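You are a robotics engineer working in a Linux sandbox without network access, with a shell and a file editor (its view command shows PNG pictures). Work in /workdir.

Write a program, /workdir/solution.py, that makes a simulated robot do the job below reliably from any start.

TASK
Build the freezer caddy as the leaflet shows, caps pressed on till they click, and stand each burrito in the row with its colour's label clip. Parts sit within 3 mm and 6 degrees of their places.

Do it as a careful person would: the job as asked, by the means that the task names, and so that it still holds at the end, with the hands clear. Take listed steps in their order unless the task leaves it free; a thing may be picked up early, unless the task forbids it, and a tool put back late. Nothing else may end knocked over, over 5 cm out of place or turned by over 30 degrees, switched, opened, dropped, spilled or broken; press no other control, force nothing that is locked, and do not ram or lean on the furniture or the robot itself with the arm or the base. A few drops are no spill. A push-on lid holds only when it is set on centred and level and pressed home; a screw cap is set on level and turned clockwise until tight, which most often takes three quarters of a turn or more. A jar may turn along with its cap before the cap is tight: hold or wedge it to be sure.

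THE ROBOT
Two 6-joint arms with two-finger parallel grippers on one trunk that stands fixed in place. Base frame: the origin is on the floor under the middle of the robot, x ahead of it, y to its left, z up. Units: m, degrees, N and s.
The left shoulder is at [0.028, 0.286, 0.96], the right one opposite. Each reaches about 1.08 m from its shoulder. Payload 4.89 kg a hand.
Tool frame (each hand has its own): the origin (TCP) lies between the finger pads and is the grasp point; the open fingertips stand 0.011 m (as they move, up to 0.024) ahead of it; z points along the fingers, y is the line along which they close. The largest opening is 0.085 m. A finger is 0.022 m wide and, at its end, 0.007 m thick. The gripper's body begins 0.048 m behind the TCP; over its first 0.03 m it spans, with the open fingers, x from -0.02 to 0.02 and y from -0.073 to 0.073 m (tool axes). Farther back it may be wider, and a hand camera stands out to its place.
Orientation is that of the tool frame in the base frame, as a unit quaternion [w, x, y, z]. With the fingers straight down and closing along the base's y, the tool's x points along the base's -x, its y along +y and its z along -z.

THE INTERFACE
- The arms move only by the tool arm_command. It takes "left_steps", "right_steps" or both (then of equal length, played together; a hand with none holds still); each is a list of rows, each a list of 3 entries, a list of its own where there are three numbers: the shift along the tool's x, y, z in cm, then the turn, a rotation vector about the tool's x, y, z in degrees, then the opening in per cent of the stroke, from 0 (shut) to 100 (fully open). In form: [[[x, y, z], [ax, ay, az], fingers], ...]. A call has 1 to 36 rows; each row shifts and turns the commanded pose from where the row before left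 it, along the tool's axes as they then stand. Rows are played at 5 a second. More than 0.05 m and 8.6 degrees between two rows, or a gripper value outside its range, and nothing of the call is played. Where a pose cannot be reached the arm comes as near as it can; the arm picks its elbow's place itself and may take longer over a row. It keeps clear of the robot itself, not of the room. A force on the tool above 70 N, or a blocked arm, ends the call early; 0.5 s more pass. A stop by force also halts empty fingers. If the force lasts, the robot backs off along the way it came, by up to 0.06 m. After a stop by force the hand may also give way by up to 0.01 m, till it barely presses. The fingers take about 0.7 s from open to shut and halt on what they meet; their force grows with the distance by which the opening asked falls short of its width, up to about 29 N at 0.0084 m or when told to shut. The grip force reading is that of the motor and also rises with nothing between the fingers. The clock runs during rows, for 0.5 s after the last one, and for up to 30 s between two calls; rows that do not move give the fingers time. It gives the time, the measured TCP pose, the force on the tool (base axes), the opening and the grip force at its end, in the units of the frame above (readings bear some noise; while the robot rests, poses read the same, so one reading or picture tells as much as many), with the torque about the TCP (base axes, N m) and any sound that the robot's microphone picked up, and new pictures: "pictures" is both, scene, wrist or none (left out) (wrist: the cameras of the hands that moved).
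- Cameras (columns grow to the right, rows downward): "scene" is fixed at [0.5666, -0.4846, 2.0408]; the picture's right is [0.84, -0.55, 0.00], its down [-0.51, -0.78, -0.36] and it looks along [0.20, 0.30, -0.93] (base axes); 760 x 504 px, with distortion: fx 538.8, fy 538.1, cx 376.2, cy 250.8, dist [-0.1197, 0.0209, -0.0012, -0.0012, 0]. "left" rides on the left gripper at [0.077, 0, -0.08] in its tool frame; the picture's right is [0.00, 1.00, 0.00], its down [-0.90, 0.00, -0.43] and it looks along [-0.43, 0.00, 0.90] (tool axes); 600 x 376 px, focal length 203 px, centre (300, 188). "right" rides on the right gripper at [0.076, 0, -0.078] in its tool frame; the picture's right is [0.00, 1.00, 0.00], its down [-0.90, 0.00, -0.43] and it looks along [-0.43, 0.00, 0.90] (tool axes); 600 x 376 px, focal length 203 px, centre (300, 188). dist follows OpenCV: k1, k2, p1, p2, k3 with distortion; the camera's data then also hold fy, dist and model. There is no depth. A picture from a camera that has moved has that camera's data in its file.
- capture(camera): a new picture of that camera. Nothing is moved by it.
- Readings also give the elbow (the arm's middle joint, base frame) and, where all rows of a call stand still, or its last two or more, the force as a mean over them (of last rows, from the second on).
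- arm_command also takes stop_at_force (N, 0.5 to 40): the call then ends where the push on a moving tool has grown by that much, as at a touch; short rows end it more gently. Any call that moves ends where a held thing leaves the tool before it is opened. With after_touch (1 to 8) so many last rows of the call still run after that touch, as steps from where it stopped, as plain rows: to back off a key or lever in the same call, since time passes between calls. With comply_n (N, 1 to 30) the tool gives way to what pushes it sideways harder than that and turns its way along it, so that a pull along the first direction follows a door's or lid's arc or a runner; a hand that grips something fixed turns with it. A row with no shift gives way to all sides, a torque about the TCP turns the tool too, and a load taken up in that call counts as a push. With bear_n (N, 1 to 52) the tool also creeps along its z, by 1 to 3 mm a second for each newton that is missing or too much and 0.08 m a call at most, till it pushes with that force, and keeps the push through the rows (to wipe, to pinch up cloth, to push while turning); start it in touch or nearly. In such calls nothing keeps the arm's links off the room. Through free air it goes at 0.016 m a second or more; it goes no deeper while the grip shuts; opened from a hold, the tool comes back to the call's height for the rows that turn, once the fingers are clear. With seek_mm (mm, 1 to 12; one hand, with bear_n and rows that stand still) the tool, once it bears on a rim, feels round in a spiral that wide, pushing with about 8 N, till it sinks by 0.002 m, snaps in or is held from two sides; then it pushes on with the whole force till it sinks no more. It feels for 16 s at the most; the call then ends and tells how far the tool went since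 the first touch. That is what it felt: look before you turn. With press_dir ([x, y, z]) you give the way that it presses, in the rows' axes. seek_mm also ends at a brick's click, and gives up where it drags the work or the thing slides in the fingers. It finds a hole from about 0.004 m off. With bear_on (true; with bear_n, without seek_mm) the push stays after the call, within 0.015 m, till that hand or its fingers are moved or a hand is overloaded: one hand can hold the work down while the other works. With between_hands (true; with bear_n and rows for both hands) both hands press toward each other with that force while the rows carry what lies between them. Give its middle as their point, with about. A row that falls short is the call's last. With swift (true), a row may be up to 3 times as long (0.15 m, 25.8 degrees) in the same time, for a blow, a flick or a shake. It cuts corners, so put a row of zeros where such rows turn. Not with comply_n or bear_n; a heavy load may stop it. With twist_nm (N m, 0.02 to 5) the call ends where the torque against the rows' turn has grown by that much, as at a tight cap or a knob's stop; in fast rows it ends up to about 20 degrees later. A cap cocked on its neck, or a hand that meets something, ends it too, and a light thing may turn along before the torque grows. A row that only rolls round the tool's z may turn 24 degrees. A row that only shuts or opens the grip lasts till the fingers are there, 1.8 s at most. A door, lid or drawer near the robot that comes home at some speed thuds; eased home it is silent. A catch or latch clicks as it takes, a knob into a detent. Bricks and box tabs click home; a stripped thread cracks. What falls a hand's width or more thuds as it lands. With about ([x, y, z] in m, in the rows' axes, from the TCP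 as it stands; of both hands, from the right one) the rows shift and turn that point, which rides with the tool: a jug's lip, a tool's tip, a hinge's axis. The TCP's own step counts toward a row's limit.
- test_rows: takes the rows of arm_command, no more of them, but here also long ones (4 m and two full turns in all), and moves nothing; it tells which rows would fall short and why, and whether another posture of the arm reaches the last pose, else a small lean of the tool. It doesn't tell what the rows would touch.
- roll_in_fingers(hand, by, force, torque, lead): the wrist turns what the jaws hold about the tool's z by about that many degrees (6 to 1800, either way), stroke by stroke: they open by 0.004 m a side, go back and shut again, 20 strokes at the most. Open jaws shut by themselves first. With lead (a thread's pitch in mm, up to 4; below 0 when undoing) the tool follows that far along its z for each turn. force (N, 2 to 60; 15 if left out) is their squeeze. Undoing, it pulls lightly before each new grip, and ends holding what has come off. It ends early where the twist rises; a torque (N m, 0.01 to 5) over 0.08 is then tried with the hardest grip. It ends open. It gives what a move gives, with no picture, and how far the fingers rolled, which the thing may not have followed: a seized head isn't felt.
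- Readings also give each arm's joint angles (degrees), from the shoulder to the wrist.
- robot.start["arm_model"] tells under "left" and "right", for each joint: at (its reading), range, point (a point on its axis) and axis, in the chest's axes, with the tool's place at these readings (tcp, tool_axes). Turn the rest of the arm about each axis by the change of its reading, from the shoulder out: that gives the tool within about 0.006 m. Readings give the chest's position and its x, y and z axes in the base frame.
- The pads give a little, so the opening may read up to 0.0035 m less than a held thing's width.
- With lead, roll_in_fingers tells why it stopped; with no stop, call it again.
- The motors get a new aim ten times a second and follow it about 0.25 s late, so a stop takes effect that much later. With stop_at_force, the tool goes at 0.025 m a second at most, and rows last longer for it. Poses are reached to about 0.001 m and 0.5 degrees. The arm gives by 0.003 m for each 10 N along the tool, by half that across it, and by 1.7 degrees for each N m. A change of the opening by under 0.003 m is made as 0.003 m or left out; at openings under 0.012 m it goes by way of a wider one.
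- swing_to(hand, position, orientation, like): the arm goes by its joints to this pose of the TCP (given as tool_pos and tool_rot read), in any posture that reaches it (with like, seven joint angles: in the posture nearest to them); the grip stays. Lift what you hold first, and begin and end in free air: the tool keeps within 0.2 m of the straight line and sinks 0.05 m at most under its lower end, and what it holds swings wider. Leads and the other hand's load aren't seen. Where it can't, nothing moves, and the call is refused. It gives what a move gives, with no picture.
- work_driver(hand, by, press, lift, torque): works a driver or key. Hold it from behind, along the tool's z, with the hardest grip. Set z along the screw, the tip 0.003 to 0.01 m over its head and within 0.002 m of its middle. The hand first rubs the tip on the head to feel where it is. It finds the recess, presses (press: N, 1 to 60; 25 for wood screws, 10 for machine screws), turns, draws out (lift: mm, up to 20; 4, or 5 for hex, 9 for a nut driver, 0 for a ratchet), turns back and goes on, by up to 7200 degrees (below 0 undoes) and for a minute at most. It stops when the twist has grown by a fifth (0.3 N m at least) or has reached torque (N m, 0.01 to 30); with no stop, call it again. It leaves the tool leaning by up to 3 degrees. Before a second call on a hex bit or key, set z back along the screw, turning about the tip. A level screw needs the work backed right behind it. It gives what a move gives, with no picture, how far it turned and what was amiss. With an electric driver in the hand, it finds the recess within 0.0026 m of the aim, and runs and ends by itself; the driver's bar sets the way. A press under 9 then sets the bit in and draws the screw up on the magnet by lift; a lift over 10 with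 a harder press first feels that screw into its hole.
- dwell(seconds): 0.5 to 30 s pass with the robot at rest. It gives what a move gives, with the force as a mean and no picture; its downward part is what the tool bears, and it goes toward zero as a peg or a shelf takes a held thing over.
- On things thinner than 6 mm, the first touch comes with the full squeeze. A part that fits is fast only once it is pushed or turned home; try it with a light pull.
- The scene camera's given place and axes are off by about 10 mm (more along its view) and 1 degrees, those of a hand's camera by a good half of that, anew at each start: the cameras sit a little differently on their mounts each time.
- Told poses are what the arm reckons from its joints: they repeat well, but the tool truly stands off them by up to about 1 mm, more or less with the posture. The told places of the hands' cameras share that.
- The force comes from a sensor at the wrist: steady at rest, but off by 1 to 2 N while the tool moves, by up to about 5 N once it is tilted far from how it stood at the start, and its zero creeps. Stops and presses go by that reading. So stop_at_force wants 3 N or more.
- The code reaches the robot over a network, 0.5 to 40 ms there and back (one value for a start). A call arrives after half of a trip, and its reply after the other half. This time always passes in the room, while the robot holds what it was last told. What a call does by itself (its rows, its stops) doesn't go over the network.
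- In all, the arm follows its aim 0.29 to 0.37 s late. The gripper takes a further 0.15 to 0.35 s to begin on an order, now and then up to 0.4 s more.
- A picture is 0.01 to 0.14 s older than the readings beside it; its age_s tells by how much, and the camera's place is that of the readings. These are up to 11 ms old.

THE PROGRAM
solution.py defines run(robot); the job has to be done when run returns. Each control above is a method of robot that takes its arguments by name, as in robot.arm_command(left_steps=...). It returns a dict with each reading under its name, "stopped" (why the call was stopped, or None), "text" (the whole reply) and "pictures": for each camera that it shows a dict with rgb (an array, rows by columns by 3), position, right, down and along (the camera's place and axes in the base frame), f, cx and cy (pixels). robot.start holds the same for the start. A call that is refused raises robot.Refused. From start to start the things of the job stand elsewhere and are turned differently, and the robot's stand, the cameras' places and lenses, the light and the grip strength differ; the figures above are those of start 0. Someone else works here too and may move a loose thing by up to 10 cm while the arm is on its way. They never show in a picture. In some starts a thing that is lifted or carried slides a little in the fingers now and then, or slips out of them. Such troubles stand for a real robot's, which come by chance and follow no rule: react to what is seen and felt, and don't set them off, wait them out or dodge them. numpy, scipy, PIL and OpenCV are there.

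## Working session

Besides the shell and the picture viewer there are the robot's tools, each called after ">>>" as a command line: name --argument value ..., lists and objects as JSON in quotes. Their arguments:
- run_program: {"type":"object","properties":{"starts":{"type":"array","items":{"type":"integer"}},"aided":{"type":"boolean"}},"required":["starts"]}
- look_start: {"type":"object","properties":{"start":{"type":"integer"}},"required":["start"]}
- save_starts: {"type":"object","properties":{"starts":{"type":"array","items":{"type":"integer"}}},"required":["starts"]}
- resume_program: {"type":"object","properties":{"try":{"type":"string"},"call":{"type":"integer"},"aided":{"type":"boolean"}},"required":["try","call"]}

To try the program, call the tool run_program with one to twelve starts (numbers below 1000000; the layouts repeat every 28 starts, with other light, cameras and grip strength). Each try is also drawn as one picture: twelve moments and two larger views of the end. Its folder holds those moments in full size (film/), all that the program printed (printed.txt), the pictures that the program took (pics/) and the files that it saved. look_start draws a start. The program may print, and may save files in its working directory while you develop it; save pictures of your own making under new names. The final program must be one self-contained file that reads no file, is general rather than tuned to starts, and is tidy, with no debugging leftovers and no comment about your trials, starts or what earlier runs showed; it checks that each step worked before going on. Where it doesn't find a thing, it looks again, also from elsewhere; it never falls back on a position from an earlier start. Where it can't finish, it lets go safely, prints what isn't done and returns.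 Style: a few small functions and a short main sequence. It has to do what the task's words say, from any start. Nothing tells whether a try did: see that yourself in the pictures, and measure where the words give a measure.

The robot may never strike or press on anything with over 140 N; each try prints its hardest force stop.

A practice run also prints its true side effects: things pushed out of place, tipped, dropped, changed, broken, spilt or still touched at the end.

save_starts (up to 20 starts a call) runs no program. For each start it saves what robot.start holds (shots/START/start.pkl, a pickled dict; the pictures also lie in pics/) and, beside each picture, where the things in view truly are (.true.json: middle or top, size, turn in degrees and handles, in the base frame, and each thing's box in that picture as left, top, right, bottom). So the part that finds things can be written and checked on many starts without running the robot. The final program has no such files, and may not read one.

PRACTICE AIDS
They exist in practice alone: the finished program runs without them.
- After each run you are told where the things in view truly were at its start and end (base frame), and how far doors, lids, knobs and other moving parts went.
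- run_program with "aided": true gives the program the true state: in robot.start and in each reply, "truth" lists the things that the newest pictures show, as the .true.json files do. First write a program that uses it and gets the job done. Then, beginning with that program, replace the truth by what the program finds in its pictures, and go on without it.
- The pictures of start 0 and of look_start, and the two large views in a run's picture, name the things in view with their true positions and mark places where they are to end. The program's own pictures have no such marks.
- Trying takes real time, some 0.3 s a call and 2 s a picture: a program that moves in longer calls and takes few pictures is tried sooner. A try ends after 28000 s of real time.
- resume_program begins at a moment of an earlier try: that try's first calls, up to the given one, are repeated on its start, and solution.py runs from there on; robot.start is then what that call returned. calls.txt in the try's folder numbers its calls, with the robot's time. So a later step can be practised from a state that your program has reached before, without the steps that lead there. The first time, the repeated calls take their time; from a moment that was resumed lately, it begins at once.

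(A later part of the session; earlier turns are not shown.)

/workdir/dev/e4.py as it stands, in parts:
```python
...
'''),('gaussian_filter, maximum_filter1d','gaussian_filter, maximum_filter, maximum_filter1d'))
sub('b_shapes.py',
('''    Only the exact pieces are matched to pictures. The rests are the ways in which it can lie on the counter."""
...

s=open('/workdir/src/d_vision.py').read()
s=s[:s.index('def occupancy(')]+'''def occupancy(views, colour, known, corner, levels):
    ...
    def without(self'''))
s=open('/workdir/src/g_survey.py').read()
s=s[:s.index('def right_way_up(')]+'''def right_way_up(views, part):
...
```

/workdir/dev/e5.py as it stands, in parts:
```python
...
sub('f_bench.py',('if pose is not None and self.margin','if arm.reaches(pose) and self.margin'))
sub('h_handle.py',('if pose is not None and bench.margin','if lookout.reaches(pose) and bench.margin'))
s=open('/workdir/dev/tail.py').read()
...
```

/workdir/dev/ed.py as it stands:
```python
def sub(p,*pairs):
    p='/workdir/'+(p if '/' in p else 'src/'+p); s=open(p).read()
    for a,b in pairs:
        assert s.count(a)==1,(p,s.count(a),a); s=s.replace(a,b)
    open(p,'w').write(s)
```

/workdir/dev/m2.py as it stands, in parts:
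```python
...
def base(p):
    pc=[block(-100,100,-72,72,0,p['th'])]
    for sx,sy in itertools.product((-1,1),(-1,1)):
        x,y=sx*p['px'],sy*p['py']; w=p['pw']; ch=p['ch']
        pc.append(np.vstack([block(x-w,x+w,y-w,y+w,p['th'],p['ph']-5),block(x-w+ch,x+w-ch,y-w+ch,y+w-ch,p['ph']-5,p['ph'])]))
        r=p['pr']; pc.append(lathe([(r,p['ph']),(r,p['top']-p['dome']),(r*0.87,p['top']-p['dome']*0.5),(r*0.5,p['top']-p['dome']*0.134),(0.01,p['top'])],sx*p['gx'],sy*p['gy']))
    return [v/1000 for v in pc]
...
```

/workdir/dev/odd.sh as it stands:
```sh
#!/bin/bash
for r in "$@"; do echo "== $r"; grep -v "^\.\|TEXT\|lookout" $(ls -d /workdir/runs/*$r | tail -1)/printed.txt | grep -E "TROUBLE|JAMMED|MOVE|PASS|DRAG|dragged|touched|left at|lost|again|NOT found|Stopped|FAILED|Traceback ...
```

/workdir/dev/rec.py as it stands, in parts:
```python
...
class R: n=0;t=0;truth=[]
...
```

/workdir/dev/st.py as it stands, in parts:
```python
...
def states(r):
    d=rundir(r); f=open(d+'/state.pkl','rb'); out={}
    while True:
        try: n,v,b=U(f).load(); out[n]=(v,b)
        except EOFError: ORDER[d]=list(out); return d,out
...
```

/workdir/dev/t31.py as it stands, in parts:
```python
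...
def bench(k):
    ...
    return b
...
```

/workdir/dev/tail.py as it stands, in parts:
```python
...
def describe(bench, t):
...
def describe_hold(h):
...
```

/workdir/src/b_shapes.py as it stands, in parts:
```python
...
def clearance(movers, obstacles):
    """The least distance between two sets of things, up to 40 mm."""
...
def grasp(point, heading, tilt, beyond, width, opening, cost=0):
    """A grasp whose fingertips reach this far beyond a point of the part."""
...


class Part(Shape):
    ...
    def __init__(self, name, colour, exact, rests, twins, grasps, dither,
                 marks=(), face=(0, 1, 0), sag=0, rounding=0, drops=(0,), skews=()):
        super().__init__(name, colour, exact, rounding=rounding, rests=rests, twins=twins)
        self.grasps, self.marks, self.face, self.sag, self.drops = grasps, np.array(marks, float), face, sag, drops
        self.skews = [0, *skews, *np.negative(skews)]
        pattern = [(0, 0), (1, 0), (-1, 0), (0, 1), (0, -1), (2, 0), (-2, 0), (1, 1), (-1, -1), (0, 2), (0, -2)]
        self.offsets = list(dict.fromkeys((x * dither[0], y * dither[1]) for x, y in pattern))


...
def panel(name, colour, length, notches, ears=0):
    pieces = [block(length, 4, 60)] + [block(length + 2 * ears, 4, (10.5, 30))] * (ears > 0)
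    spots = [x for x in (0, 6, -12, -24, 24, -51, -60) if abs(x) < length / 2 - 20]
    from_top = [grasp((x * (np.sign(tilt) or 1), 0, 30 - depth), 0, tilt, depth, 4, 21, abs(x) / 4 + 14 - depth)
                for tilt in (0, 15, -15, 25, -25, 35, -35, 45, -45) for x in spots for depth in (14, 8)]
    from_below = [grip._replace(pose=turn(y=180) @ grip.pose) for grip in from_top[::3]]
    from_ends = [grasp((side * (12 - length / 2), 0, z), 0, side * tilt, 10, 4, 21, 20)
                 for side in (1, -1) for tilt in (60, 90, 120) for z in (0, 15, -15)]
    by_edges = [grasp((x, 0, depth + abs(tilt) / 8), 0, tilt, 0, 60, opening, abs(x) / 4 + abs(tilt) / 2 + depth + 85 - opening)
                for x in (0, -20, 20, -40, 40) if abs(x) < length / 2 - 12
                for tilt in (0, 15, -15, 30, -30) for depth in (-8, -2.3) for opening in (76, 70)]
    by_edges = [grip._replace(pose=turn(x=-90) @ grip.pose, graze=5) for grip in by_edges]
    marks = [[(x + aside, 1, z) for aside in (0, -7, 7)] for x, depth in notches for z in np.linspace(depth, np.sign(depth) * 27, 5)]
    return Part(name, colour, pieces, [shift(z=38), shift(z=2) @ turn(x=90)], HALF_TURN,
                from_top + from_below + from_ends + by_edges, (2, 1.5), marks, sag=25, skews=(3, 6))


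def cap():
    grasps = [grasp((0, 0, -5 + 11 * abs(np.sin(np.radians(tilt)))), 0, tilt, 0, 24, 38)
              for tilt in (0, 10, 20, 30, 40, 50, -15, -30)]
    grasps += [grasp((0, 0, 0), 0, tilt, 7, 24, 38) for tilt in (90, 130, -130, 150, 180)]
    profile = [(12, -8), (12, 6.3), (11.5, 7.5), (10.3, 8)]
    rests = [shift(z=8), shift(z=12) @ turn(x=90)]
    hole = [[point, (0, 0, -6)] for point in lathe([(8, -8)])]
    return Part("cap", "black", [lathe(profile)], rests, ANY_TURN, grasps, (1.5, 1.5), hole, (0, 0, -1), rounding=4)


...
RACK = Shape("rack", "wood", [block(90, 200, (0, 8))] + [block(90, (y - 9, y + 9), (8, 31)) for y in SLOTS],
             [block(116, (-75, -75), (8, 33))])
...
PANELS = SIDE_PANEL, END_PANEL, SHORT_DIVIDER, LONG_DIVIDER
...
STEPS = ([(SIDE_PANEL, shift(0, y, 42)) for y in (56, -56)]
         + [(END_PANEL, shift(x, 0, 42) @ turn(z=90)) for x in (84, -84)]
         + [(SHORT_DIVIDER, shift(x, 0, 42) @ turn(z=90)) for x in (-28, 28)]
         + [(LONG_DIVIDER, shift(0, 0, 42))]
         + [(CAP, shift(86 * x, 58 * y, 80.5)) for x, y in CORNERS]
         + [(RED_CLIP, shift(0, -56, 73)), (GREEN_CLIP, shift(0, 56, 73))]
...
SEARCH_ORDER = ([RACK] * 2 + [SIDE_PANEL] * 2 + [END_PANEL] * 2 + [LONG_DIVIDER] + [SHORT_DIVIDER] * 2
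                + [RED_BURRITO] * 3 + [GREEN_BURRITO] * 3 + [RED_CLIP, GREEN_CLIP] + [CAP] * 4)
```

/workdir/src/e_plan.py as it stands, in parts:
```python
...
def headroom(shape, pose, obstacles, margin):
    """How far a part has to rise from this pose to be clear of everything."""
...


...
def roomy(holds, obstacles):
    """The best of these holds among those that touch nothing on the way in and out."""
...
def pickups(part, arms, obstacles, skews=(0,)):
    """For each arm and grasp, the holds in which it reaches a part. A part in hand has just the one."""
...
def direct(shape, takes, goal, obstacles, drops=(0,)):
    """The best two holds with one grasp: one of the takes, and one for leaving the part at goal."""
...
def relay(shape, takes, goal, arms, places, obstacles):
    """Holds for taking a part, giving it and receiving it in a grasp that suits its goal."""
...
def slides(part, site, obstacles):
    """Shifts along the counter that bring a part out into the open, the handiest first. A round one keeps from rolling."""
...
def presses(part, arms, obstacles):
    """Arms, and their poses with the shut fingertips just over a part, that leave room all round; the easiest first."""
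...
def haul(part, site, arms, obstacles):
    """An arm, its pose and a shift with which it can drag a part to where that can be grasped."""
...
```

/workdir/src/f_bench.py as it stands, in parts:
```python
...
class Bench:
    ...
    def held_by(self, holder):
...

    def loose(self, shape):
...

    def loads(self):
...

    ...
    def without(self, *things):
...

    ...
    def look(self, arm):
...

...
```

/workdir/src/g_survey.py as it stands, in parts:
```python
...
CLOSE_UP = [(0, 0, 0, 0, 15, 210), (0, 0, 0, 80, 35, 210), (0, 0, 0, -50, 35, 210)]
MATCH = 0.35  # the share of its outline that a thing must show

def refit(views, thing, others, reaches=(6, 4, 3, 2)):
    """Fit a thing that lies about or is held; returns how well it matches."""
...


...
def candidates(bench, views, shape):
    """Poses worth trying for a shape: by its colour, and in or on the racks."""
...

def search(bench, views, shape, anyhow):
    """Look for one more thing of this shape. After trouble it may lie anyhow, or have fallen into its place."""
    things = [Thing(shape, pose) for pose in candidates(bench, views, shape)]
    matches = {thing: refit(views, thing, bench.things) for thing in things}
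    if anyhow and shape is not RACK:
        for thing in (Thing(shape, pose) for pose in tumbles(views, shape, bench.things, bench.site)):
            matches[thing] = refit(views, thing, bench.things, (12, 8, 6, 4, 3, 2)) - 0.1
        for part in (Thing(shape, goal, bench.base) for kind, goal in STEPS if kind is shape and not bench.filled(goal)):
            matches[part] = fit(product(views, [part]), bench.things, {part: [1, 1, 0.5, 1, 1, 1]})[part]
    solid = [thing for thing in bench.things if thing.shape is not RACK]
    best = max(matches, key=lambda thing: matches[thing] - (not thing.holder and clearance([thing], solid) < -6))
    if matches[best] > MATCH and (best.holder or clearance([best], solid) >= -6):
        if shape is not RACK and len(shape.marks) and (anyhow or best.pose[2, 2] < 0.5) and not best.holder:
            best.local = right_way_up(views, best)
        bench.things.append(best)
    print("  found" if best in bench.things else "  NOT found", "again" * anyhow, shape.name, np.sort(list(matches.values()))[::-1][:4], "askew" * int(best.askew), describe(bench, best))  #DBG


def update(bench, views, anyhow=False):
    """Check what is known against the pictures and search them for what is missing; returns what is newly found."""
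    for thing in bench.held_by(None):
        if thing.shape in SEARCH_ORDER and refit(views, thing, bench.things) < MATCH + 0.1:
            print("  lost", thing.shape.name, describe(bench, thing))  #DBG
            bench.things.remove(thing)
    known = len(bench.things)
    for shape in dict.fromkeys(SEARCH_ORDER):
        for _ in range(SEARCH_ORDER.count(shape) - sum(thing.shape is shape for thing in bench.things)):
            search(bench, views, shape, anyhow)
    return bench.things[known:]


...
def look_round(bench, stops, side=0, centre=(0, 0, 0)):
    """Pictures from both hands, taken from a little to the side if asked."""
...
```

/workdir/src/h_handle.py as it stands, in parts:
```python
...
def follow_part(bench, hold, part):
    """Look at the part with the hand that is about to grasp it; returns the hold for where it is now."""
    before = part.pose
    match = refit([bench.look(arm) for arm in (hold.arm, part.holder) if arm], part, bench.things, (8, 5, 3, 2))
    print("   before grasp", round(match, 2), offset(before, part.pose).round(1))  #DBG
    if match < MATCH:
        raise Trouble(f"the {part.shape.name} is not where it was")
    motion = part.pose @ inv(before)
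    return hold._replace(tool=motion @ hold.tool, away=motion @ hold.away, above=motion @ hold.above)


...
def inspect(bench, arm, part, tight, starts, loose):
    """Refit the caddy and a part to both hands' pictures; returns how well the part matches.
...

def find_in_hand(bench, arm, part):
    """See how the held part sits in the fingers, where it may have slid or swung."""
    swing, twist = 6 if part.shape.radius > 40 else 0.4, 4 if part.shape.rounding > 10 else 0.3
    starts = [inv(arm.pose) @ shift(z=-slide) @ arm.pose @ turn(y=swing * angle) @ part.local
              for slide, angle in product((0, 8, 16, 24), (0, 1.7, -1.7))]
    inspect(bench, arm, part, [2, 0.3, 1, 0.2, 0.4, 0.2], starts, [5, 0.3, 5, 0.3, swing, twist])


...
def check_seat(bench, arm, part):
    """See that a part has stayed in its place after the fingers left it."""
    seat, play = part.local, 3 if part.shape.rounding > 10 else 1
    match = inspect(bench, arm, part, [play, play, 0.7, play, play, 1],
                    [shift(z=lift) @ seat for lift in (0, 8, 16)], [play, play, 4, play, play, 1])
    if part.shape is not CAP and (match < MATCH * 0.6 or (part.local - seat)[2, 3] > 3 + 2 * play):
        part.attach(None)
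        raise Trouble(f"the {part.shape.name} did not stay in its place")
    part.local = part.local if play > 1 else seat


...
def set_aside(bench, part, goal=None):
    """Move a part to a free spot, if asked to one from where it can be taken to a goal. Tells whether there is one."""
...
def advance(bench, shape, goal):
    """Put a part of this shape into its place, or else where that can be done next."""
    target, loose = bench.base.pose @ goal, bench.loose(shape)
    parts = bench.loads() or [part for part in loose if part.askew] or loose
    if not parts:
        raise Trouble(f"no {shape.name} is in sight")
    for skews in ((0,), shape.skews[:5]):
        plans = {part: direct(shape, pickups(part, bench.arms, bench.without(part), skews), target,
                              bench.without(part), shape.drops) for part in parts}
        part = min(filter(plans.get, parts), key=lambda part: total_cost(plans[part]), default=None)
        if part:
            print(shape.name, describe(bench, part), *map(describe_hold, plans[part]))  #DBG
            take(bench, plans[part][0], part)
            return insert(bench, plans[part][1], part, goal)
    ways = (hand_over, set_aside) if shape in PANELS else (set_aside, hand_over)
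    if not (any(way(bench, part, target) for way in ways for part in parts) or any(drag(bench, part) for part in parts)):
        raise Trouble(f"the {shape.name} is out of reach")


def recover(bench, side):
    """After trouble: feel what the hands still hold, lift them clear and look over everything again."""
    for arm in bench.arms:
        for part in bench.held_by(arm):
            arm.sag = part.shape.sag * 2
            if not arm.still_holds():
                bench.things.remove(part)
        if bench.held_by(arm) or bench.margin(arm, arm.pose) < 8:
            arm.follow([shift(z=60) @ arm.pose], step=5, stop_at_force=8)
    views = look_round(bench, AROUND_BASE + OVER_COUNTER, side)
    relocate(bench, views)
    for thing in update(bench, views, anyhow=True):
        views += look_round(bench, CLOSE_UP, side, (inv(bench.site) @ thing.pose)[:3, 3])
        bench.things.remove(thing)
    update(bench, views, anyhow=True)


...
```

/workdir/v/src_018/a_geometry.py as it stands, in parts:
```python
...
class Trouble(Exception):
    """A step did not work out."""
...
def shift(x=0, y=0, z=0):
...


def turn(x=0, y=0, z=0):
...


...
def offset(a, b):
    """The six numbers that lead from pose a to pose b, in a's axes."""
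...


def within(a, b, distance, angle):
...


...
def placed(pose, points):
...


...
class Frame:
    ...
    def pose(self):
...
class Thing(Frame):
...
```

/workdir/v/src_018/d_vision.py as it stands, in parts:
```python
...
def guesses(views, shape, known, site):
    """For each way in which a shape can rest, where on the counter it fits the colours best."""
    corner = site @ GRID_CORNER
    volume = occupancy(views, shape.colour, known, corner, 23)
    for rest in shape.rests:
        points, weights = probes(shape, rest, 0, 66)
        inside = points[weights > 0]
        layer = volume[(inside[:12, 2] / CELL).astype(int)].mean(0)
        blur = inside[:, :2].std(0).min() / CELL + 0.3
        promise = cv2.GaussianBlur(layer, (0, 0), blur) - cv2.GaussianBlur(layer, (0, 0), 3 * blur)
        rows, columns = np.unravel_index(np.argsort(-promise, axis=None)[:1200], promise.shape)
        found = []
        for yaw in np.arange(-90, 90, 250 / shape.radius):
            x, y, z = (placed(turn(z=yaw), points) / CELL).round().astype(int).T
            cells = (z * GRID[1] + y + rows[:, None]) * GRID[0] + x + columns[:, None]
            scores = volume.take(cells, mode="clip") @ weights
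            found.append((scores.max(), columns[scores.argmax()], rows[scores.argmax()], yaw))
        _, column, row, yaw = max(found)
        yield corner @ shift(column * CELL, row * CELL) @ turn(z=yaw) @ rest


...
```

```bash
cd /workdir/dev && python - <<'E'
from ed import sub
sub('b_shapes.py',
 ('self.skews = [0, *skews, *np.negative(skews)]','self.skews = sorted([0, *skews, *np.negative(skews)], key=abs)'),
 ('for x in (0, -20, 20, -40, 40) if abs(x) < length / 2 - 12','for x in (0, -20, 20, -40, 40, -56, 56, -70, 70) if abs(x) < length / 2 - 10'),
 ('rests = [shift(z=8), shift(z=12) @ turn(x=90)]','rests = [shift(z=8), shift(z=12) @ turn(x=90), shift(z=8) @ turn(x=180)]'))
sub('d_vision.py',('    for rest in shape.rests:\n        points, weights','    for rest in shape.rests[:2]:\n        points, weights'))
sub('g_survey.py',
 ('def search(bench, views, shape, anyhow):\n    """Look for one more thing of this shape. After trouble it may lie anyhow, or have fallen into its place."""\n    things = [Thing(shape, pose) for pose in candidates(bench, views, shape)]\n    matches = {thing: refit(views, thing, bench.things) for thing in things}',
  'def search(bench, views, shape, anyhow, doubted):\n    """Look for one more thing of this shape. After trouble it may lie anyhow, or have fallen into its place."""\n    poses = candidates(bench, views, shape) + [thing.pose for thing in doubted if thing.shape is shape]\n    matches = {thing: refit(views, thing, bench.things) - thing.askew / 10 for thing in (Thing(shape, pose) for pose in poses)}'
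  .replace('thing.askew / 10','(shape is not RACK and thing.askew) / 10')),
 ('''def update(bench, views, anyhow=False):
    """Check what is known against the pictures and search them for what is missing; returns what is newly found."""
    for thing in bench.held_by(None):
        if thing.shape in SEARCH_ORDER and refit(views, thing, bench.things) < MATCH + 0.1:
            print("  lost", thing.shape.name, describe(bench, thing))  #DBG
            bench.things.remove(thing)
    known''','''def update(bench, views, anyhow=False, doubted=()):
    """Check what is known against the pictures and search them for what is missing; returns what is newly found."""
    doubted = [*doubted, *(thing for thing in bench.held_by(None)
                           if thing.shape in SEARCH_ORDER and refit(views, thing, bench.things) < MATCH + 0.1)]
    for thing in doubted: print("  doubted", thing.shape.name, describe(bench, thing))  #DBG
    bench.things = bench.without(*doubted)
    known'''),
 ('search(bench, views, shape, anyhow)\n','search(bench, views, shape, anyhow, doubted)\n'),
 ('(shape is not RACK and thing.askew) / 10','thing.askew / 10'))
sub('h_handle.py',
 ('''    before = part.pose
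    match = refit([bench.look(arm) for arm in (hold.arm, part.holder) if arm], part, bench.things, (8, 5, 3, 2))
    print("   before grasp", round(match, 2), offset(before, part.pose).round(1))  #DBG
    if match < MATCH:
        raise Trouble(f"the {part.shape.name} is not where it was")
    motion = part.pose @ inv(before)
''','''    before, local = part.pose, part.local
    match = refit([bench.look(arm) for arm in (hold.arm, part.holder) if arm], part, bench.things, (8, 5, 3, 2))
    print("   before grasp", round(match, 2), offset(before, part.pose).round(1))  #DBG
    if match < MATCH:
        part.local = local
    if match < TRACE:
        raise Trouble(f"the {part.shape.name} is not where it was")
    motion = part.pose @ inv(before)
'''),
 ('    inspect(bench, arm, part, [2, 0.3','    return inspect(bench, arm, part, [2, 0.3'),
 ('where it may have slid or swung."""','where it may have slid or swung; returns how well it matches."""'),
 ('match < MATCH * 0.6 or','match < TRACE or'),
 ('''        find_in_hand(bench, arm, part)
        tool = base.pose @ release @ shift(x, y) @ inv(part.local)
''','''        match = find_in_hand(bench, arm, part)
        tool = base.pose @ release @ shift(x, y) @ inv(part.local)
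        if match < (MATCH if x or y else 0) or not within(inv(arm.grasp.pose), part.local, 45, 25):
            raise Trouble(f"the {part.shape.name} sits badly in the fingers")
'''),
 ('for skews in ((0,), shape.skews[:5]):','for skews in ((0,), [skew for skew in shape.skews if abs(skew) <= 10]):'),
 ('''    for thing in update(bench, views, anyhow=True):
        views += look_round(bench, CLOSE_UP, side, (inv(bench.site) @ thing.pose)[:3, 3])
        bench.things.remove(thing)
    update(bench, views, anyhow=True)
''','''    found = update(bench, views, anyhow=True)
    for thing in found:
        views += look_round(bench, CLOSE_UP, side, (inv(bench.site) @ thing.pose)[:3, 3])
    update(bench, views, anyhow=True, doubted=found)
    for part in bench.loads():
        if part.shape not in PANELS:
            set_aside(bench, part)
'''),
 ('lift them clear and look over everything again."""','lift them clear and look over everything again.\n\n    A part other than a panel is then put down, to be grasped afresh."""'))
sub('g_survey.py',('MATCH = 0.35  # the share of its outline that a thing must show','MATCH, TRACE = 0.35, 0.2  # the shares of its outline that a thing must show to be located, and to be there at all'))
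E
sed -i 's/lost|again/doubted|again/' odd.sh; sed -i 's/grep -v "slipped out"/grep -v "slipped out\\|doubted"/' odd.sh
cat > t61.py <<'E'
from rec import *
def why(b,part,goal):
    sh=part.shape; obs=b.without(part); t0=time.time()
    takes=pickups(part,b.arms,obs,sh.skews); reach=[h for _,h in takes if h]; ok=list(filter(None,(roomy(h,obs) for h in reach)))
    print('  lift',headroom(sh,part.pose,obs,5),'clear',round(clearance([part],obs),1),'reach',len(reach),'roomy',len(ok),*[off.describe_hold(h) for h in sorted(ok,key=lambda h:h.cost)[:4]])
    places=[placed(b.site,np.array(p)) for p in product((-200,0,200),(-50,),(120,170,220))]
    print('  direct',bool(direct(sh,takes,goal,obs)),'relay',bool(relay(sh,takes,goal,b.arms,places,obs)),'presses',len(presses(part,b.arms,obs)),'slides',len(list(slides(part,b.site,obs[1:]))),'haul',bool(haul(part,b.site,b.arms,obs)),round(time.time()-t0))
if __name__=='__main__':
  for arg in sys.argv[1:]:
    r,n,name=arg.split(':'); sh=getattr(off,name)
    S=states(r); m=min(k for k in S[1] if k>int(n)); b=S[1][m][1]; R.truth=b.truth
    for a in b.arms: a.sag=0
    part=min(b.loose(sh),key=lambda p:p.pose[2,2]); print(r,off.describe(b,part),(inv(b.site)@part.pose)[:3,:3].round(2).tolist())
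    why(b,part,b.base.pose@[g for s,g in STEPS if s is sh][-1])
E
OMP_NUM_THREADS=1 python t61.py 019_start7:280:LONG_DIVIDER 019_start18:494:SHORT_DIVIDER 019_start11:385:SHORT_DIVIDER 019_start19:892:CAP
```

```text
019_start7 @0 t0 (129 -32 2 up+y yaw 88) TRUE[ 0.1 -0.5  0. ] tilt 90 [[0.03, -0.0, 1.0], [1.0, 0.0, -0.03], [0.0, 1.0, 0.0]]
  lift 40 clear 0.0 reach 176 roomy 0
  direct False relay False presses 106 slides 6 haul True 12
019_start18 @0 t0 (123 7 51 up+x yaw 133) TRUE[-0.3  0.6 -0.1] tilt 70 [[-0.43, 0.04, 0.9], [0.47, -0.85, 0.26], [0.77, 0.53, 0.35]]
  lift 30 clear -1.7 reach 142 roomy 0
  direct False relay False presses 101 slides 0 haul False 8
019_start11 @0 t0 (12 0 52 up-y yaw 49) TRUE[ 0.1 -0.8 -0.5] tilt 81 [[0.52, -0.55, -0.66], [0.6, -0.31, 0.73], [-0.61, -0.78, 0.17]]
  lift 65 clear -1.4 reach 142 roomy 1 [R c67 t12 r-10 e32 s139 o70 g(-10 0)]
  direct False relay False presses 225 slides 0 haul False 9
019_start19 @0 t0 (158 -12 10 up-z yaw 132)  [[-0.67, 0.73, -0.14], [0.74, 0.66, -0.12], [0.01, -0.18, -0.98]]
  lift 10 clear 0.8 reach 7 roomy 0
  direct False relay False presses 77 slides 24 haul False 5
```

```bash
cd /workdir; ls; ls src dev; wc -l src/*.py; cat build.py
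```

```text
build.py
dev
pics
runs
shots
solution.py
src
start0
tr.py
v
dev:
ba.py
cal.pkl
cal3.pkl
collect.py
e1.py
e2.py
e3.py
e4.py
e5.py
ed.py
ev.py
k2.py
kin.py
lib0.py
log.sh
m1.py
m2.py
m3.py
m4.py
m5.py
meas.py
mont.py
o1.txt
o2.txt
odd.sh
off.py
par3.pkl
rec.py
st.py
t1.py
t10.py
t11.py
t12.py
t13.py
t14.py
t15.py
t16.py
t17.py
t18.py
t19.py
t2.py
t20.py
t21.py
t22.py
t23.py
t24.py
t25.py
t26.py
t27.py
t28.py
t29.py
t3.py
t30.py
t31.py
t32.py
t33.py
t34.py
t35.py
t36.py
t37.py
t38.py
t39.py
t4.py
t40.py
t41.py
t42.py
t43.py
t44.py
t45.py
t46.py
t47.py
t5.py
t50.py
t51.py
t52.py
t53.py
t54.py
t55.py
t56.py
t57.py
t58.py
t59.py
t6.py
t60.py
t61.py
t7.py
t8.py
t9.py
tail.py
world0.pkl
world11.pkl
world14.pkl
world15.pkl
world18.pkl
world19.pkl
world22.pkl
world23.pkl
world26.pkl
world3.pkl
world9.pkl

src:
a_geometry.py
b_shapes.py
c_arm.py
d_vision.py
e_plan.py
f_bench.py
g_survey.py
h_handle.py
   93 src/a_geometry.py
  208 src/b_shapes.py
  159 src/c_arm.py
  259 src/d_vision.py
  161 src/e_plan.py
  102 src/f_bench.py
  128 src/g_survey.py
  313 src/h_handle.py
 1423 total
import glob,sys,pickle,base64
s=''.join(open(f).read() for f in sorted(glob.glob('/workdir/src/*.py')))
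if 'final' in sys.argv: s=''.join(l for l in s.splitlines(True) if '#DBG' not in l)
else:
    cfg=eval('dict(%s)'%','.join(sys.argv[1:]))
    if 'run' in cfg:
        sys.path.insert(0,'/workdir/dev'); import st
        f=open(st.rundir(cfg['run'])+'/state.pkl','rb')
        while True:
            a=f.tell(); n=st.U(f).load()[0]
            if n==cfg['n']: b=f.tell(); f.seek(a); cfg['state']=base64.b64encode(f.read(b-a)); break
    s+='\n_CFG = %r\n'%cfg+open('/workdir/dev/tail.py').read()
    if cfg.get('p'): s=s.replace('[0, 35, -30, 15, 50]','[0, 35, -30]')
open('/workdir/solution.py','w').write(s); compile(s,'s','exec'); print(len(s.splitlines()),'lines')
```

```bash
cd /workdir; cat src/a_*.py src/b_*.py src/c_*.py
```

```text
"""Build the freezer caddy and fill it, with two arms and their hand cameras.

Lengths are in mm, angles in degrees, poses are 4 x 4 matrices in the robot's base frame.
The caddy's own frame lies on the counter under its middle: x to the right, y to the back.
"""
from collections import namedtuple
from contextlib import suppress
from functools import lru_cache
from itertools import islice, product

import cv2
import numpy as np
from numpy.linalg import inv, norm
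from scipy.ndimage import gaussian_filter, maximum_filter, maximum_filter1d
from scipy.spatial.transform import Rotation


class Trouble(Exception):
    """A step did not work out."""


# ---------------------------------------------------------------- poses

def shift(x=0, y=0, z=0):
    pose = np.eye(4)
    pose[:3, 3] = x, y, z
    return pose


def turn(x=0, y=0, z=0):
    pose = np.eye(4)
    pose[:3, :3] = cv2.Rodrigues(np.radians([x, y, z]))[0]
    return pose


def nudge(amounts):
    """The pose for six numbers: a shift and a rotation vector."""
    return shift(*amounts[:3]) @ turn(*amounts[3:])


def offset(a, b):
    """The six numbers that lead from pose a to pose b, in a's axes."""
    step = inv(a) @ b
    return np.r_[step[:3, 3], Rotation.from_matrix(step[:3, :3]).as_rotvec(degrees=True)]


def within(a, b, distance, angle):
    way = offset(a, b)
    return norm(way[:3]) <= distance and norm(way[3:]) <= angle


def turned(pose, motion):
    """The pose after a motion about its own origin, along the outer axes."""
    return shift(*pose[:3, 3]) @ motion @ shift(*-pose[:3, 3]) @ pose


def placed(pose, points):
    return points @ pose[:3, :3].T + pose[:3, 3]


STILL = np.eye(4)
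DOWN = turn(y=180)  # fingers down, camera on the side of -x


def pointing(heading, tilt):
    """A tool orientation whose fingers lean by tilt toward heading."""
    return turn(z=heading) @ turn(y=-tilt) @ DOWN


class Frame:
    """A pose, given relative to whatever holds it."""

    def __init__(self, local, holder=None):
        self.local, self.holder = local, holder

    @property
    def pose(self):
        return self.holder.pose @ self.local if self.holder else self.local

    def attach(self, holder):
        self.local, self.holder = inv(holder.pose) @ self.pose if holder else self.pose, holder


class Thing(Frame):
    def __init__(self, shape, local, holder=None):
        super().__init__(local, holder)
        self.shape = shape

    @property
    def askew(self):
        """Whether it lies otherwise than on a level surface."""
        ups = [(twin @ inv(rest))[:3, 2] for twin, rest in product(self.shape.twins, self.shape.rests)]
        return (ups @ self.pose[2, :3]).max() < 1 - 1e-9


# ---------------------------------------------------------------- shapes

def block(x, y, z):
    """The corners of a box; a side is a range, or a width about zero."""
    return np.array(list(product(*[s if np.ndim(s) else (-s / 2, s / 2) for s in (x, y, z)])), float)


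def lathe(profile, x=0, y=0):
    angles = np.radians(np.arange(0, 360, 15))
    return np.array([(x + r * np.cos(a), y + r * np.sin(a), z) for r, z in profile for a in angles])


class Shape:
    """Convex pieces. Their boxes, with edges rounded off, stand in for them in tests of room and sight.

    Only the exact pieces are matched to pictures. The rests are the ways in which it can lie on the counter,
    the twins the turns that leave it as it is."""

    def __init__(self, name, colour, exact, rough=(), rounding=0, rests=(STILL,), twins=(STILL,)):
        self.name, self.colour, self.rounding, self.rests, self.twins = name, colour, rounding, rests, twins
        self.exact, self.pieces = exact, [*exact, *rough]
        low, high = np.array([p.min(0) for p in self.pieces]), np.array([p.max(0) for p in self.pieces])
        self.middles, self.halves = (low + high) / 2, (high - low) / 2
        self.corners = np.vstack(self.pieces)
        self.radius = norm(self.corners, axis=1).max()

    def distance(self, points):
        outside = abs(points[:, None] - self.middles) - self.halves + self.rounding
        return (norm(np.maximum(outside, 0), axis=2) + np.minimum(outside.max(2), 0)).min(1) - self.rounding

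    def entry(self, eye, rays):
        """After how many of its lengths each ray meets each piece."""
        rays = np.where(abs(rays) < 1e-6, 1e-6, rays)[:, None]
        middle, half = (self.middles - eye) / rays, (self.halves - self.rounding / 6) / abs(rays)
        near, far = (middle - half).max(2), (middle + half).min(2)
        return np.where((near < far) & (far > 0), near, np.inf)

    @lru_cache(None)
    def balls(self):
        """Balls that fill the shape, as rows of x, y, z and radius."""
        balls = []
        for middle, half in zip(self.middles, self.halves):
            radius = half.min()
            axes = [np.linspace(radius - h, h - radius, int(np.ceil(2 * (h - radius) / max(radius, 6))) + 1)
                    for h in half]
            balls += [(*(middle + p), radius) for p in product(*axes)]
            balls += [(*(middle + p), self.rounding) for p in block(*2 * (half - self.rounding))]
        return np.unique(np.round(balls, 2), axis=0)


def clearance(movers, obstacles):
    """The least distance between two sets of things, up to 40 mm."""
    centres = np.vstack([placed(mover.pose, mover.shape.balls()[:, :3]) for mover in movers])
    radii = np.concatenate([mover.shape.balls()[:, 3] for mover in movers])
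    least = 40
    for thing in obstacles:
        pose = thing.pose
        near = norm(centres - pose[:3, 3], axis=1) < thing.shape.radius + radii + max(least, 0)
        if near.any():
            least = min(least, (thing.shape.distance((centres[near] - pose[:3, 3]) @ pose[:3, :3]) - radii[near]).min())
    return least


# ---------------------------------------------------------------- the robot's shapes

OPEN = 85
PAD = [(10.8, -38), (10.8, -4), (9.5, -0.9), (6.5, 0.4)]  # half of a finger's outline, back from its tip
FOREARM = Shape("forearm", "", [block(80, 80, (0, 435))], rounding=40)
WRIST_BEAM = Shape("wrist", "", [block(84, 230, 84)], rounding=38)
WRIST_JOINT = Shape("wrist", "", [block((-58, 142), 84, 84)], rounding=34)
PALM = Shape("palm", "", [block(78, 78, (-300, -74))], rounding=30)
FITTINGS = Shape("camera and plug", "", [block((35, 100), 42, (-118, -72)), block((-57, -26), 38, (-122, -74))])


def fingertip(gap):
    """How far the fingertips stand ahead of the tool point."""
    return np.sqrt(57 ** 2 - (gap / 2 - 5.7) ** 2) - 32.5


@lru_cache(None)
def fingers(gap):
    half, tip = gap / 2 + 0.3, fingertip(gap)
    pads = [np.array([(side * x, s * y, tip + z) for x, z in PAD for side in (-1, 1) for y in (half, half + 6.4)])
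            for s in (-1, 1)]
    links = [block(40, max(gap + 62, 124), (-80, tip - 66))]
    for s in (-1, 1):
        links += [block(15, (s * (half + 6), s * (half + 12)), (tip - 38, tip - 6)),
                  block(34, (s * half * 0.75, s * (half + 27)), (tip - 51, tip - 39)),
                  block(39, (s * half * 0.4, s * (half + 36)), (tip - 66, tip - 51))]
    return Shape("fingers", "black", pads, links)


# ---------------------------------------------------------------- the kit

# graze is how far the shut fingertips may seem to reach into what the part lies on
Grasp = namedtuple("Grasp", "pose width opening cost graze", defaults=[0])


def grasp(point, heading, tilt, beyond, width, opening, cost=0):
    """A grasp whose fingertips reach this far beyond a point of the part."""
    return Grasp(shift(*point) @ pointing(heading, tilt) @ shift(z=beyond - fingertip(width)), width, opening, cost)


class Part(Shape):
    """A shape to be put into the caddy.

    marks tell its top from its bottom: each is a pale point, followed by points in full colour. They lie on face.
    sag is how far it may come to hang lower by sliding in the fingers.
    dither is how far along and across it is shifted at a rim that it meets on its way home.
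    drops are the heights from which it may slide home, skews the angles by which closing fingers may turn it."""

    def __init__(self, name, colour, exact, rests, twins, grasps, dither,
                 marks=(), face=(0, 1, 0), sag=0, rounding=0, drops=(0,), skews=()):
        super().__init__(name, colour, exact, rounding=rounding, rests=rests, twins=twins)
        self.grasps, self.marks, self.face, self.sag, self.drops = grasps, np.array(marks, float), face, sag, drops
        self.skews = sorted([0, *skews, *np.negative(skews)], key=abs)
        pattern = [(0, 0), (1, 0), (-1, 0), (0, 1), (0, -1), (2, 0), (-2, 0), (1, 1), (-1, -1), (0, 2), (0, -2)]
        self.offsets = list(dict.fromkeys((x * dither[0], y * dither[1]) for x, y in pattern))


HALF_TURN = [STILL, turn(z=180)]
ANY_TURN = [turn(z=angle) for angle in range(0, 360, 15)]


def panel(name, colour, length, notches, ears=0):
    pieces = [block(length, 4, 60)] + [block(length + 2 * ears, 4, (10.5, 30))] * (ears > 0)
    spots = [x for x in (0, 6, -12, -24, 24, -51, -60) if abs(x) < length / 2 - 20]
    from_top = [grasp((x * (np.sign(tilt) or 1), 0, 30 - depth), 0, tilt, depth, 4, 21, abs(x) / 4 + 14 - depth)
                for tilt in (0, 15, -15, 25, -25, 35, -35, 45, -45) for x in spots for depth in (14, 8)]
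    from_below = [grip._replace(pose=turn(y=180) @ grip.pose) for grip in from_top[::3]]
    from_ends = [grasp((side * (12 - length / 2), 0, z), 0, side * tilt, 10, 4, 21, 20)
                 for side in (1, -1) for tilt in (60, 90, 120) for z in (0, 15, -15)]
    by_edges = [grasp((x, 0, depth + abs(tilt) / 8), 0, tilt, 0, 60, opening, abs(x) / 4 + abs(tilt) / 2 + depth + 85 - opening)
                for x in (0, -20, 20, -40, 40, -56, 56, -70, 70) if abs(x) < length / 2 - 10
                for tilt in (0, 15, -15, 30, -30) for depth in (-8, -2.3) for opening in (76, 70)]
    by_edges = [grip._replace(pose=turn(x=-90) @ grip.pose, graze=5) for grip in by_edges]
    marks = [[(x + aside, 1, z) for aside in (0, -7, 7)] for x, depth in notches for z in np.linspace(depth, np.sign(depth) * 27, 5)]
    return Part(name, colour, pieces, [shift(z=38), shift(z=2) @ turn(x=90)], HALF_TURN,
                from_top + from_below + from_ends + by_edges, (2, 1.5), marks, sag=25, skews=(3, 6))


def cap():
    grasps = [grasp((0, 0, -5 + 11 * abs(np.sin(np.radians(tilt)))), 0, tilt, 0, 24, 38)
              for tilt in (0, 10, 20, 30, 40, 50, -15, -30)]
    grasps += [grasp((0, 0, 0), 0, tilt, 7, 24, 38) for tilt in (90, 130, -130, 150, 180)]
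    profile = [(12, -8), (12, 6.3), (11.5, 7.5), (10.3, 8)]
    rests = [shift(z=8), shift(z=12) @ turn(x=90), shift(z=8) @ turn(x=180)]
    hole = [[point, (0, 0, -6)] for point in lathe([(8, -8)])]
    return Part("cap", "black", [lathe(profile)], rests, ANY_TURN, grasps, (1.5, 1.5), hole, (0, 0, -1), rounding=4)


def clip(colour):
    by_faces = [grasp((0, 0, 9), 0, tilt, 8, 10, 22) for tilt in (0, 15, 30, 45, -15, -30, 60, -60)]
    by_faces += [grasp((0, 0, 0), 0, tilt, 4, 10, 22) for tilt in (90, -90, 135, -135, 180)]
    by_ends = [grasp((0, y, z), heading, tilt * heading / 90, 0, 40, 54, 15) for heading in (90, -90)
               for y, z, tilt in ((0, 3, 0), (3, 6, 20), (2, 4, 35), (-5.5, 2, 45), (-5, 1, 55), (-2, 0, 90), (-5.5, 0, 135),
                                  (0, -3, 180))]
    rests = [shift(z=17), shift(z=5) @ turn(x=90)]
    label = [[(x, 5, z), (x, 5, -z)] for x in range(-14, 15, 2) for z in (7, 9, 11)]
    body = np.r_[block(40, 9.6, (-13, 17)), block(38, 9, (-15.2, 0))]
    return Part(colour + " clip", colour, [body], rests, HALF_TURN, by_faces + by_ends, (0, 1.2), label, drops=(0, 4, 8))


def burrito(colour):
    roll = lathe([(r, z * end) for r, z in ((21, 40), (19.8, 47), (17, 52.5), (11, 55)) for end in (-1, 1)])
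    grasps = [grasp((0, 0, z), 0, tilt * side, beyond, 42, 52, abs(z - 30) / 4 + 12 - beyond)
              for z in (35, 28, 10) for tilt in (30, 37, 45, 60, 90) for side in (1, -1) for beyond in (12, 6)]
    twins = [twin @ end for twin in ANY_TURN for end in (STILL, turn(x=180))]
    return Part(colour + " burrito", colour, [roll], [shift(z=21) @ turn(x=90)], twins, grasps, (3, 3),
                sag=8, rounding=19, drops=(0, 8, 16, 24), skews=(10, 20, 30, 40))


COUNTER = 910  # its height
CORNERS = list(product((-1, 1), (1, -1)))
SLOTS = (75, 25, -25, -75)
TOP = Shape("counter", "", [block(3000, 3000, (-100, 0))])
LEAFLET = Shape("leaflet", "paper", [block(420, (-1, 150), (0, 297))])
LEAFLET_FOOT = Shape("leaflet", "paper", [block(420, (0, 170), (0, 2)), block(420, (40, 170), (0, 60))])
RACK = Shape("rack", "wood", [block(90, 200, (0, 8))] + [block(90, (y - 9, y + 9), (8, 31)) for y in SLOTS],
             [block(116, (-75, -75), (8, 33))])
RACK_LOAD = Shape("whatever stands in a rack", "wood", [block(184, (y - 3, y + 3), (8, 68)) for y in SLOTS])
BASE = Shape("base", "grey", [block(199.6, 143.6, (0, 12))]
             + [block((76.2 * x, 91.8 * x), (48.3 * y, 63.7 * y), (12, 72)) for x, y in CORNERS]
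             + [lathe([(4, 72), (4, 77), (3.5, 79), (2, 80.5)], 86 * x, 58 * y) for x, y in CORNERS])
SIDE_PANEL = panel("side panel", "blue", 161, [(-28, 13), (28, 13)])
END_PANEL = panel("end panel", "blue", 105, [(0, 13)])
SHORT_DIVIDER = panel("short divider", "white", 107, [(0, 3)], ears=10.5)
LONG_DIVIDER = panel("long divider", "white", 163, [(-28, -3), (28, -3)], ears=10.5)
PANELS = SIDE_PANEL, END_PANEL, SHORT_DIVIDER, LONG_DIVIDER
CAP = cap()
RED_CLIP, GREEN_CLIP = clip("red"), clip("green")
RED_BURRITO, GREEN_BURRITO = burrito("red"), burrito("green")

# The leaflet's steps: what goes where in the caddy's frame.
STEPS = ([(SIDE_PANEL, shift(0, y, 42)) for y in (56, -56)]
         + [(END_PANEL, shift(x, 0, 42) @ turn(z=90)) for x in (84, -84)]
         + [(SHORT_DIVIDER, shift(x, 0, 42) @ turn(z=90)) for x in (-28, 28)]
         + [(LONG_DIVIDER, shift(0, 0, 42))]
         + [(CAP, shift(86 * x, 58 * y, 80.5)) for x, y in CORNERS]
         + [(RED_CLIP, shift(0, -56, 73)), (GREEN_CLIP, shift(0, 56, 73))]
         + [(RED_BURRITO, shift(x, -28, 67)) for x in (56, 0, -56)]
         + [(GREEN_BURRITO, shift(x, 28, 67)) for x in (-56, 0, 56)])

# Large things are looked for first, since a part of one could pass for a small one.
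SEARCH_ORDER = ([RACK] * 2 + [SIDE_PANEL] * 2 + [END_PANEL] * 2 + [LONG_DIVIDER] + [SHORT_DIVIDER] * 2
                + [RED_BURRITO] * 3 + [GREEN_BURRITO] * 3 + [RED_CLIP, GREEN_CLIP] + [CAP] * 4)


# ---------------------------------------------------------------- arms

UPPER, FORE, WRIST, SIDE, HAND = 425, 392, 100, 134, 242  # link lengths


def camera_pose(picture):
    pose = shift(*np.multiply(picture["position"], 1000))
    axes = np.column_stack([picture[key] for key in ("right", "down", "along")])
    pose[:3, :3] = Rotation.from_matrix(axes).as_matrix()
    return pose


class Arm:
    """One arm: its readings, its kinematics and its moves.

    A posture is (heading, shoulder, elbow, hand pitch, hand lean, hand spin)."""

    def __init__(self, robot, name):
        self.robot, self.name, self.side = robot, name, 1 if name == "left" else -1
        self.foot = shift(60, 420 * self.side, 960)
        self.home = shift(450, 380 * self.side, 1200) @ DOWN
        self.opening, self.grasp, self.sag, self.cast, self.heard = OPEN, None, 0, None, ""
        self.read(robot.start)
        self.told_mount = inv(self.pose) @ camera_pose(robot.start["pictures"][name])
        self.mount = Frame(self.told_mount)

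    def read(self, reply):
        w, x, y, z = reply[self.name + "_tool_rot"]
        self.pose = shift(*np.multiply(reply[self.name + "_tool_pos"], 1000))
        self.pose[:3, :3] = Rotation.from_quat([x, y, z, w]).as_matrix()
        self.gap = reply[self.name + "_finger_gap"] * 1000
        self.force = np.array(reply[self.name + "_wrist_force"])
        self.stopped, self.heard = reply["stopped"], self.heard + str(reply.get("heard", ""))

    def posture(self, pose):
        wrist = placed(inv(self.foot) @ pose, np.array([0, 0, -HAND]))
        out = np.sqrt(max(wrist[0] ** 2 + wrist[1] ** 2 - SIDE ** 2, 1))
        heading = np.degrees(np.arctan2(wrist[1], wrist[0]) + self.side * np.arctan2(SIDE, out))
        hand = turn(z=-heading) @ pose @ DOWN
        pitch, lean = np.arctan2(hand[0, 2], hand[2, 2]), -np.arcsin(np.clip(hand[1, 2], -1, 1))
        spin = np.arctan2(hand[1, 0], hand[1, 1])
        out, up = out - WRIST * np.cos(pitch), wrist[2] + WRIST * np.sin(pitch)
        elbow = np.arccos(np.clip((out ** 2 + up ** 2 - UPPER ** 2 - FORE ** 2) / (2 * UPPER * FORE), -1, 1))
        shoulder = np.arctan2(out, up) - np.arctan2(FORE * np.sin(elbow), UPPER + FORE * np.cos(elbow))
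        return np.r_[heading, np.degrees([shoulder, elbow, pitch, lean, spin])]

    def links(self, posture):
        """The poses of forearm, wrist and tool."""
        heading, shoulder, elbow, pitch, lean, spin = posture
        forearm = self.foot @ turn(z=heading) @ turn(y=shoulder) @ shift(z=UPPER) @ turn(y=elbow)
        wrist = forearm @ shift(0, -self.side * SIDE, FORE) @ turn(y=pitch - shoulder - elbow)
        return forearm, wrist, wrist @ shift(WRIST) @ turn(x=lean) @ turn(z=spin) @ DOWN @ shift(z=HAND)

    def body(self, posture, gap):
        """The arm's parts, the fingers first."""
        forearm, wrist, tool = self.links(posture)
        return [Thing(fingers(round(gap)), tool), Thing(FITTINGS, tool), Thing(PALM, tool), Thing(WRIST_JOINT, wrist),
                Thing(WRIST_BEAM, wrist @ shift(y=self.side * SIDE / 2)), Thing(FOREARM, forearm)]

    def reaches(self, pose):
        _, _, elbow, _, lean, spin = self.posture(pose)
        return 13 < elbow < 150 and abs(lean) < 70 and abs(spin) < 168

    def strain(self, pose):
        """How awkward a pose is for the arm."""
        _, _, elbow, _, _, spin = self.posture(pose)
        tilt, roll = np.degrees(np.arccos(np.clip(-pose[2, 2], -1, 1))), abs(np.degrees(np.arcsin(pose[2, 1])))
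        return tilt / 6 + tilt ** 2 / 200 + roll + max(28 - elbow, 0) + abs(spin) / 20 + max(abs(spin) - 130, 0) / 2

    def looking(self, target, orientation, distance):
        """The tool pose that shows a target from this distance, or from as near as the arm reaches."""
        sight = orientation[:3, :3] @ [-0.14, 0, 0.99]
        camera = shift(*target - distance * sight - orientation[:3, 3]) @ orientation
        return self.drawn_in(camera @ shift(*-self.told_mount[:3, 3]))

    def drawn_in(self, pose):
        """The pose, brought toward the shoulder as far as is needed to reach it."""
        toward_shoulder = (self.foot - pose)[:2, 3] / 100
        return next(filter(self.reaches, (shift(*toward_shoulder * back) @ pose for back in range(40))), pose)

    def raised(self, posture, height):
        """The posture with the shoulder turned back until the tool is this high."""
        while self.links(posture)[2][2, 3] < height and posture[1] > -30:
            posture = posture - [0, 1, 0, 0, 0, 0]
        return posture

    def arc(self, postures):
        """Tool poses, a row apart, along a path that is straight in the joints."""
        poses = []
        for a, b in zip(postures, postures[1:]):
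            change = abs(b - a)
            count = int(max(change[:3].sum() / 3.5, norm(change[3:]) / 6.5 + change[0] / 8)) + 1
            shares = [0.3, *range(1, count), count - 0.3, count] if change.any() else []
            poses += [self.links(a + (b - a) * share / count)[2] for share in shares]
        return poses

    def skim(self, track, goal, free):
        """Yields the route along a track on the counter that stays as low as is free for a sagging load, if there is one."""
        start, end = self.posture(self.pose), self.posture(goal)
        run = np.r_[0, np.cumsum(norm(np.diff(track, axis=0), axis=1) + 0.01)]
        floor, poses, heights = min(self.pose[2, 3], goal[2, 3] - self.sag), [], []
        for share in np.linspace(0, 1, int(max(run[-1] / 22, norm(end - start) / 8)) + 2):
            pose = self.links(start + (end - start) * share)[2]
            pose[:3, 3] = *(np.interp(share * run[-1], run, line) for line in np.transpose(track)), 0
            heights.append(self.sag + next((z for z in floor + np.arange(0, 250, 12) if free(self.drawn_in(shift(z=z) @ pose))), np.inf))
            poses.append(pose)
        heights[0], heights[-1] = self.pose[2, 3], goal[2, 3]
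        heights = maximum_filter1d(heights, 3)
        if np.isfinite(heights).all():
            poses = [self.drawn_in(shift(z=z) @ pose) for z, pose in zip(heights, poses)]
            if all(map(self.reaches, poses)):
                yield poses + [goal]

    def play(self, rows, **options):
        self.heard = ""
        for first in range(0, len(rows), 36):
            try:
                self.read(self.robot.arm_command(**{self.name + "_steps": rows[first:first + 36]}, **options))
            except self.robot.Refused as refusal:
                raise Trouble(f"a move was refused: {refusal}")
            if self.stopped and "left the tool" in self.stopped:
                raise Trouble(f"something slipped out of the {self.name} hand")
            if self.stopped:
                return

    def follow(self, poses, step=45, rest=1, **options):
        """Move through these poses in straight lines."""
        rows, here, fingers = [], self.pose, self.opening / OPEN * 100
        for goal in poses:
            way = offset(here, goal)
            count = int(max(norm(way[:3]) / step, norm(way[3:]) / 8.3)) + 1
            for i in range(count):
                stride = turn(*way[3:] * i / count)[:3, :3].T @ way[:3] / count
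                rows.append([list(stride / 10), list(way[3:] / count), fingers])
            here = goal
        self.play(rows + [[[0, 0, 0], [0, 0, 0], fingers]] * rest, **options)

    def move(self, poses, step=45, **options):
        """Follow poses through free air."""
        self.follow(poses, step, **options)
        if self.stopped or not within(self.pose, poses[-1], 5, 3):
            raise Trouble(f"the {self.name} arm did not arrive: {self.stopped or 'it fell short'}")

    def settle(self, pose):
        """Move to a pose nearby, as exactly as the arm can."""
        for _ in range(3):
            if not within(self.pose, pose, 0.6, 0.35):
                self.follow([pose], step=20)

    def grip(self, opening):
        if opening != self.opening:
            self.opening = opening
            self.play([[[0, 0, 0], [0, 0, 0], opening / OPEN * 100]])

    def still_holds(self):
        self.play([[[0, 0, 0], [0, 0, 0], 0]] * 5)
        return self.gap > self.grasp.width - 3
```

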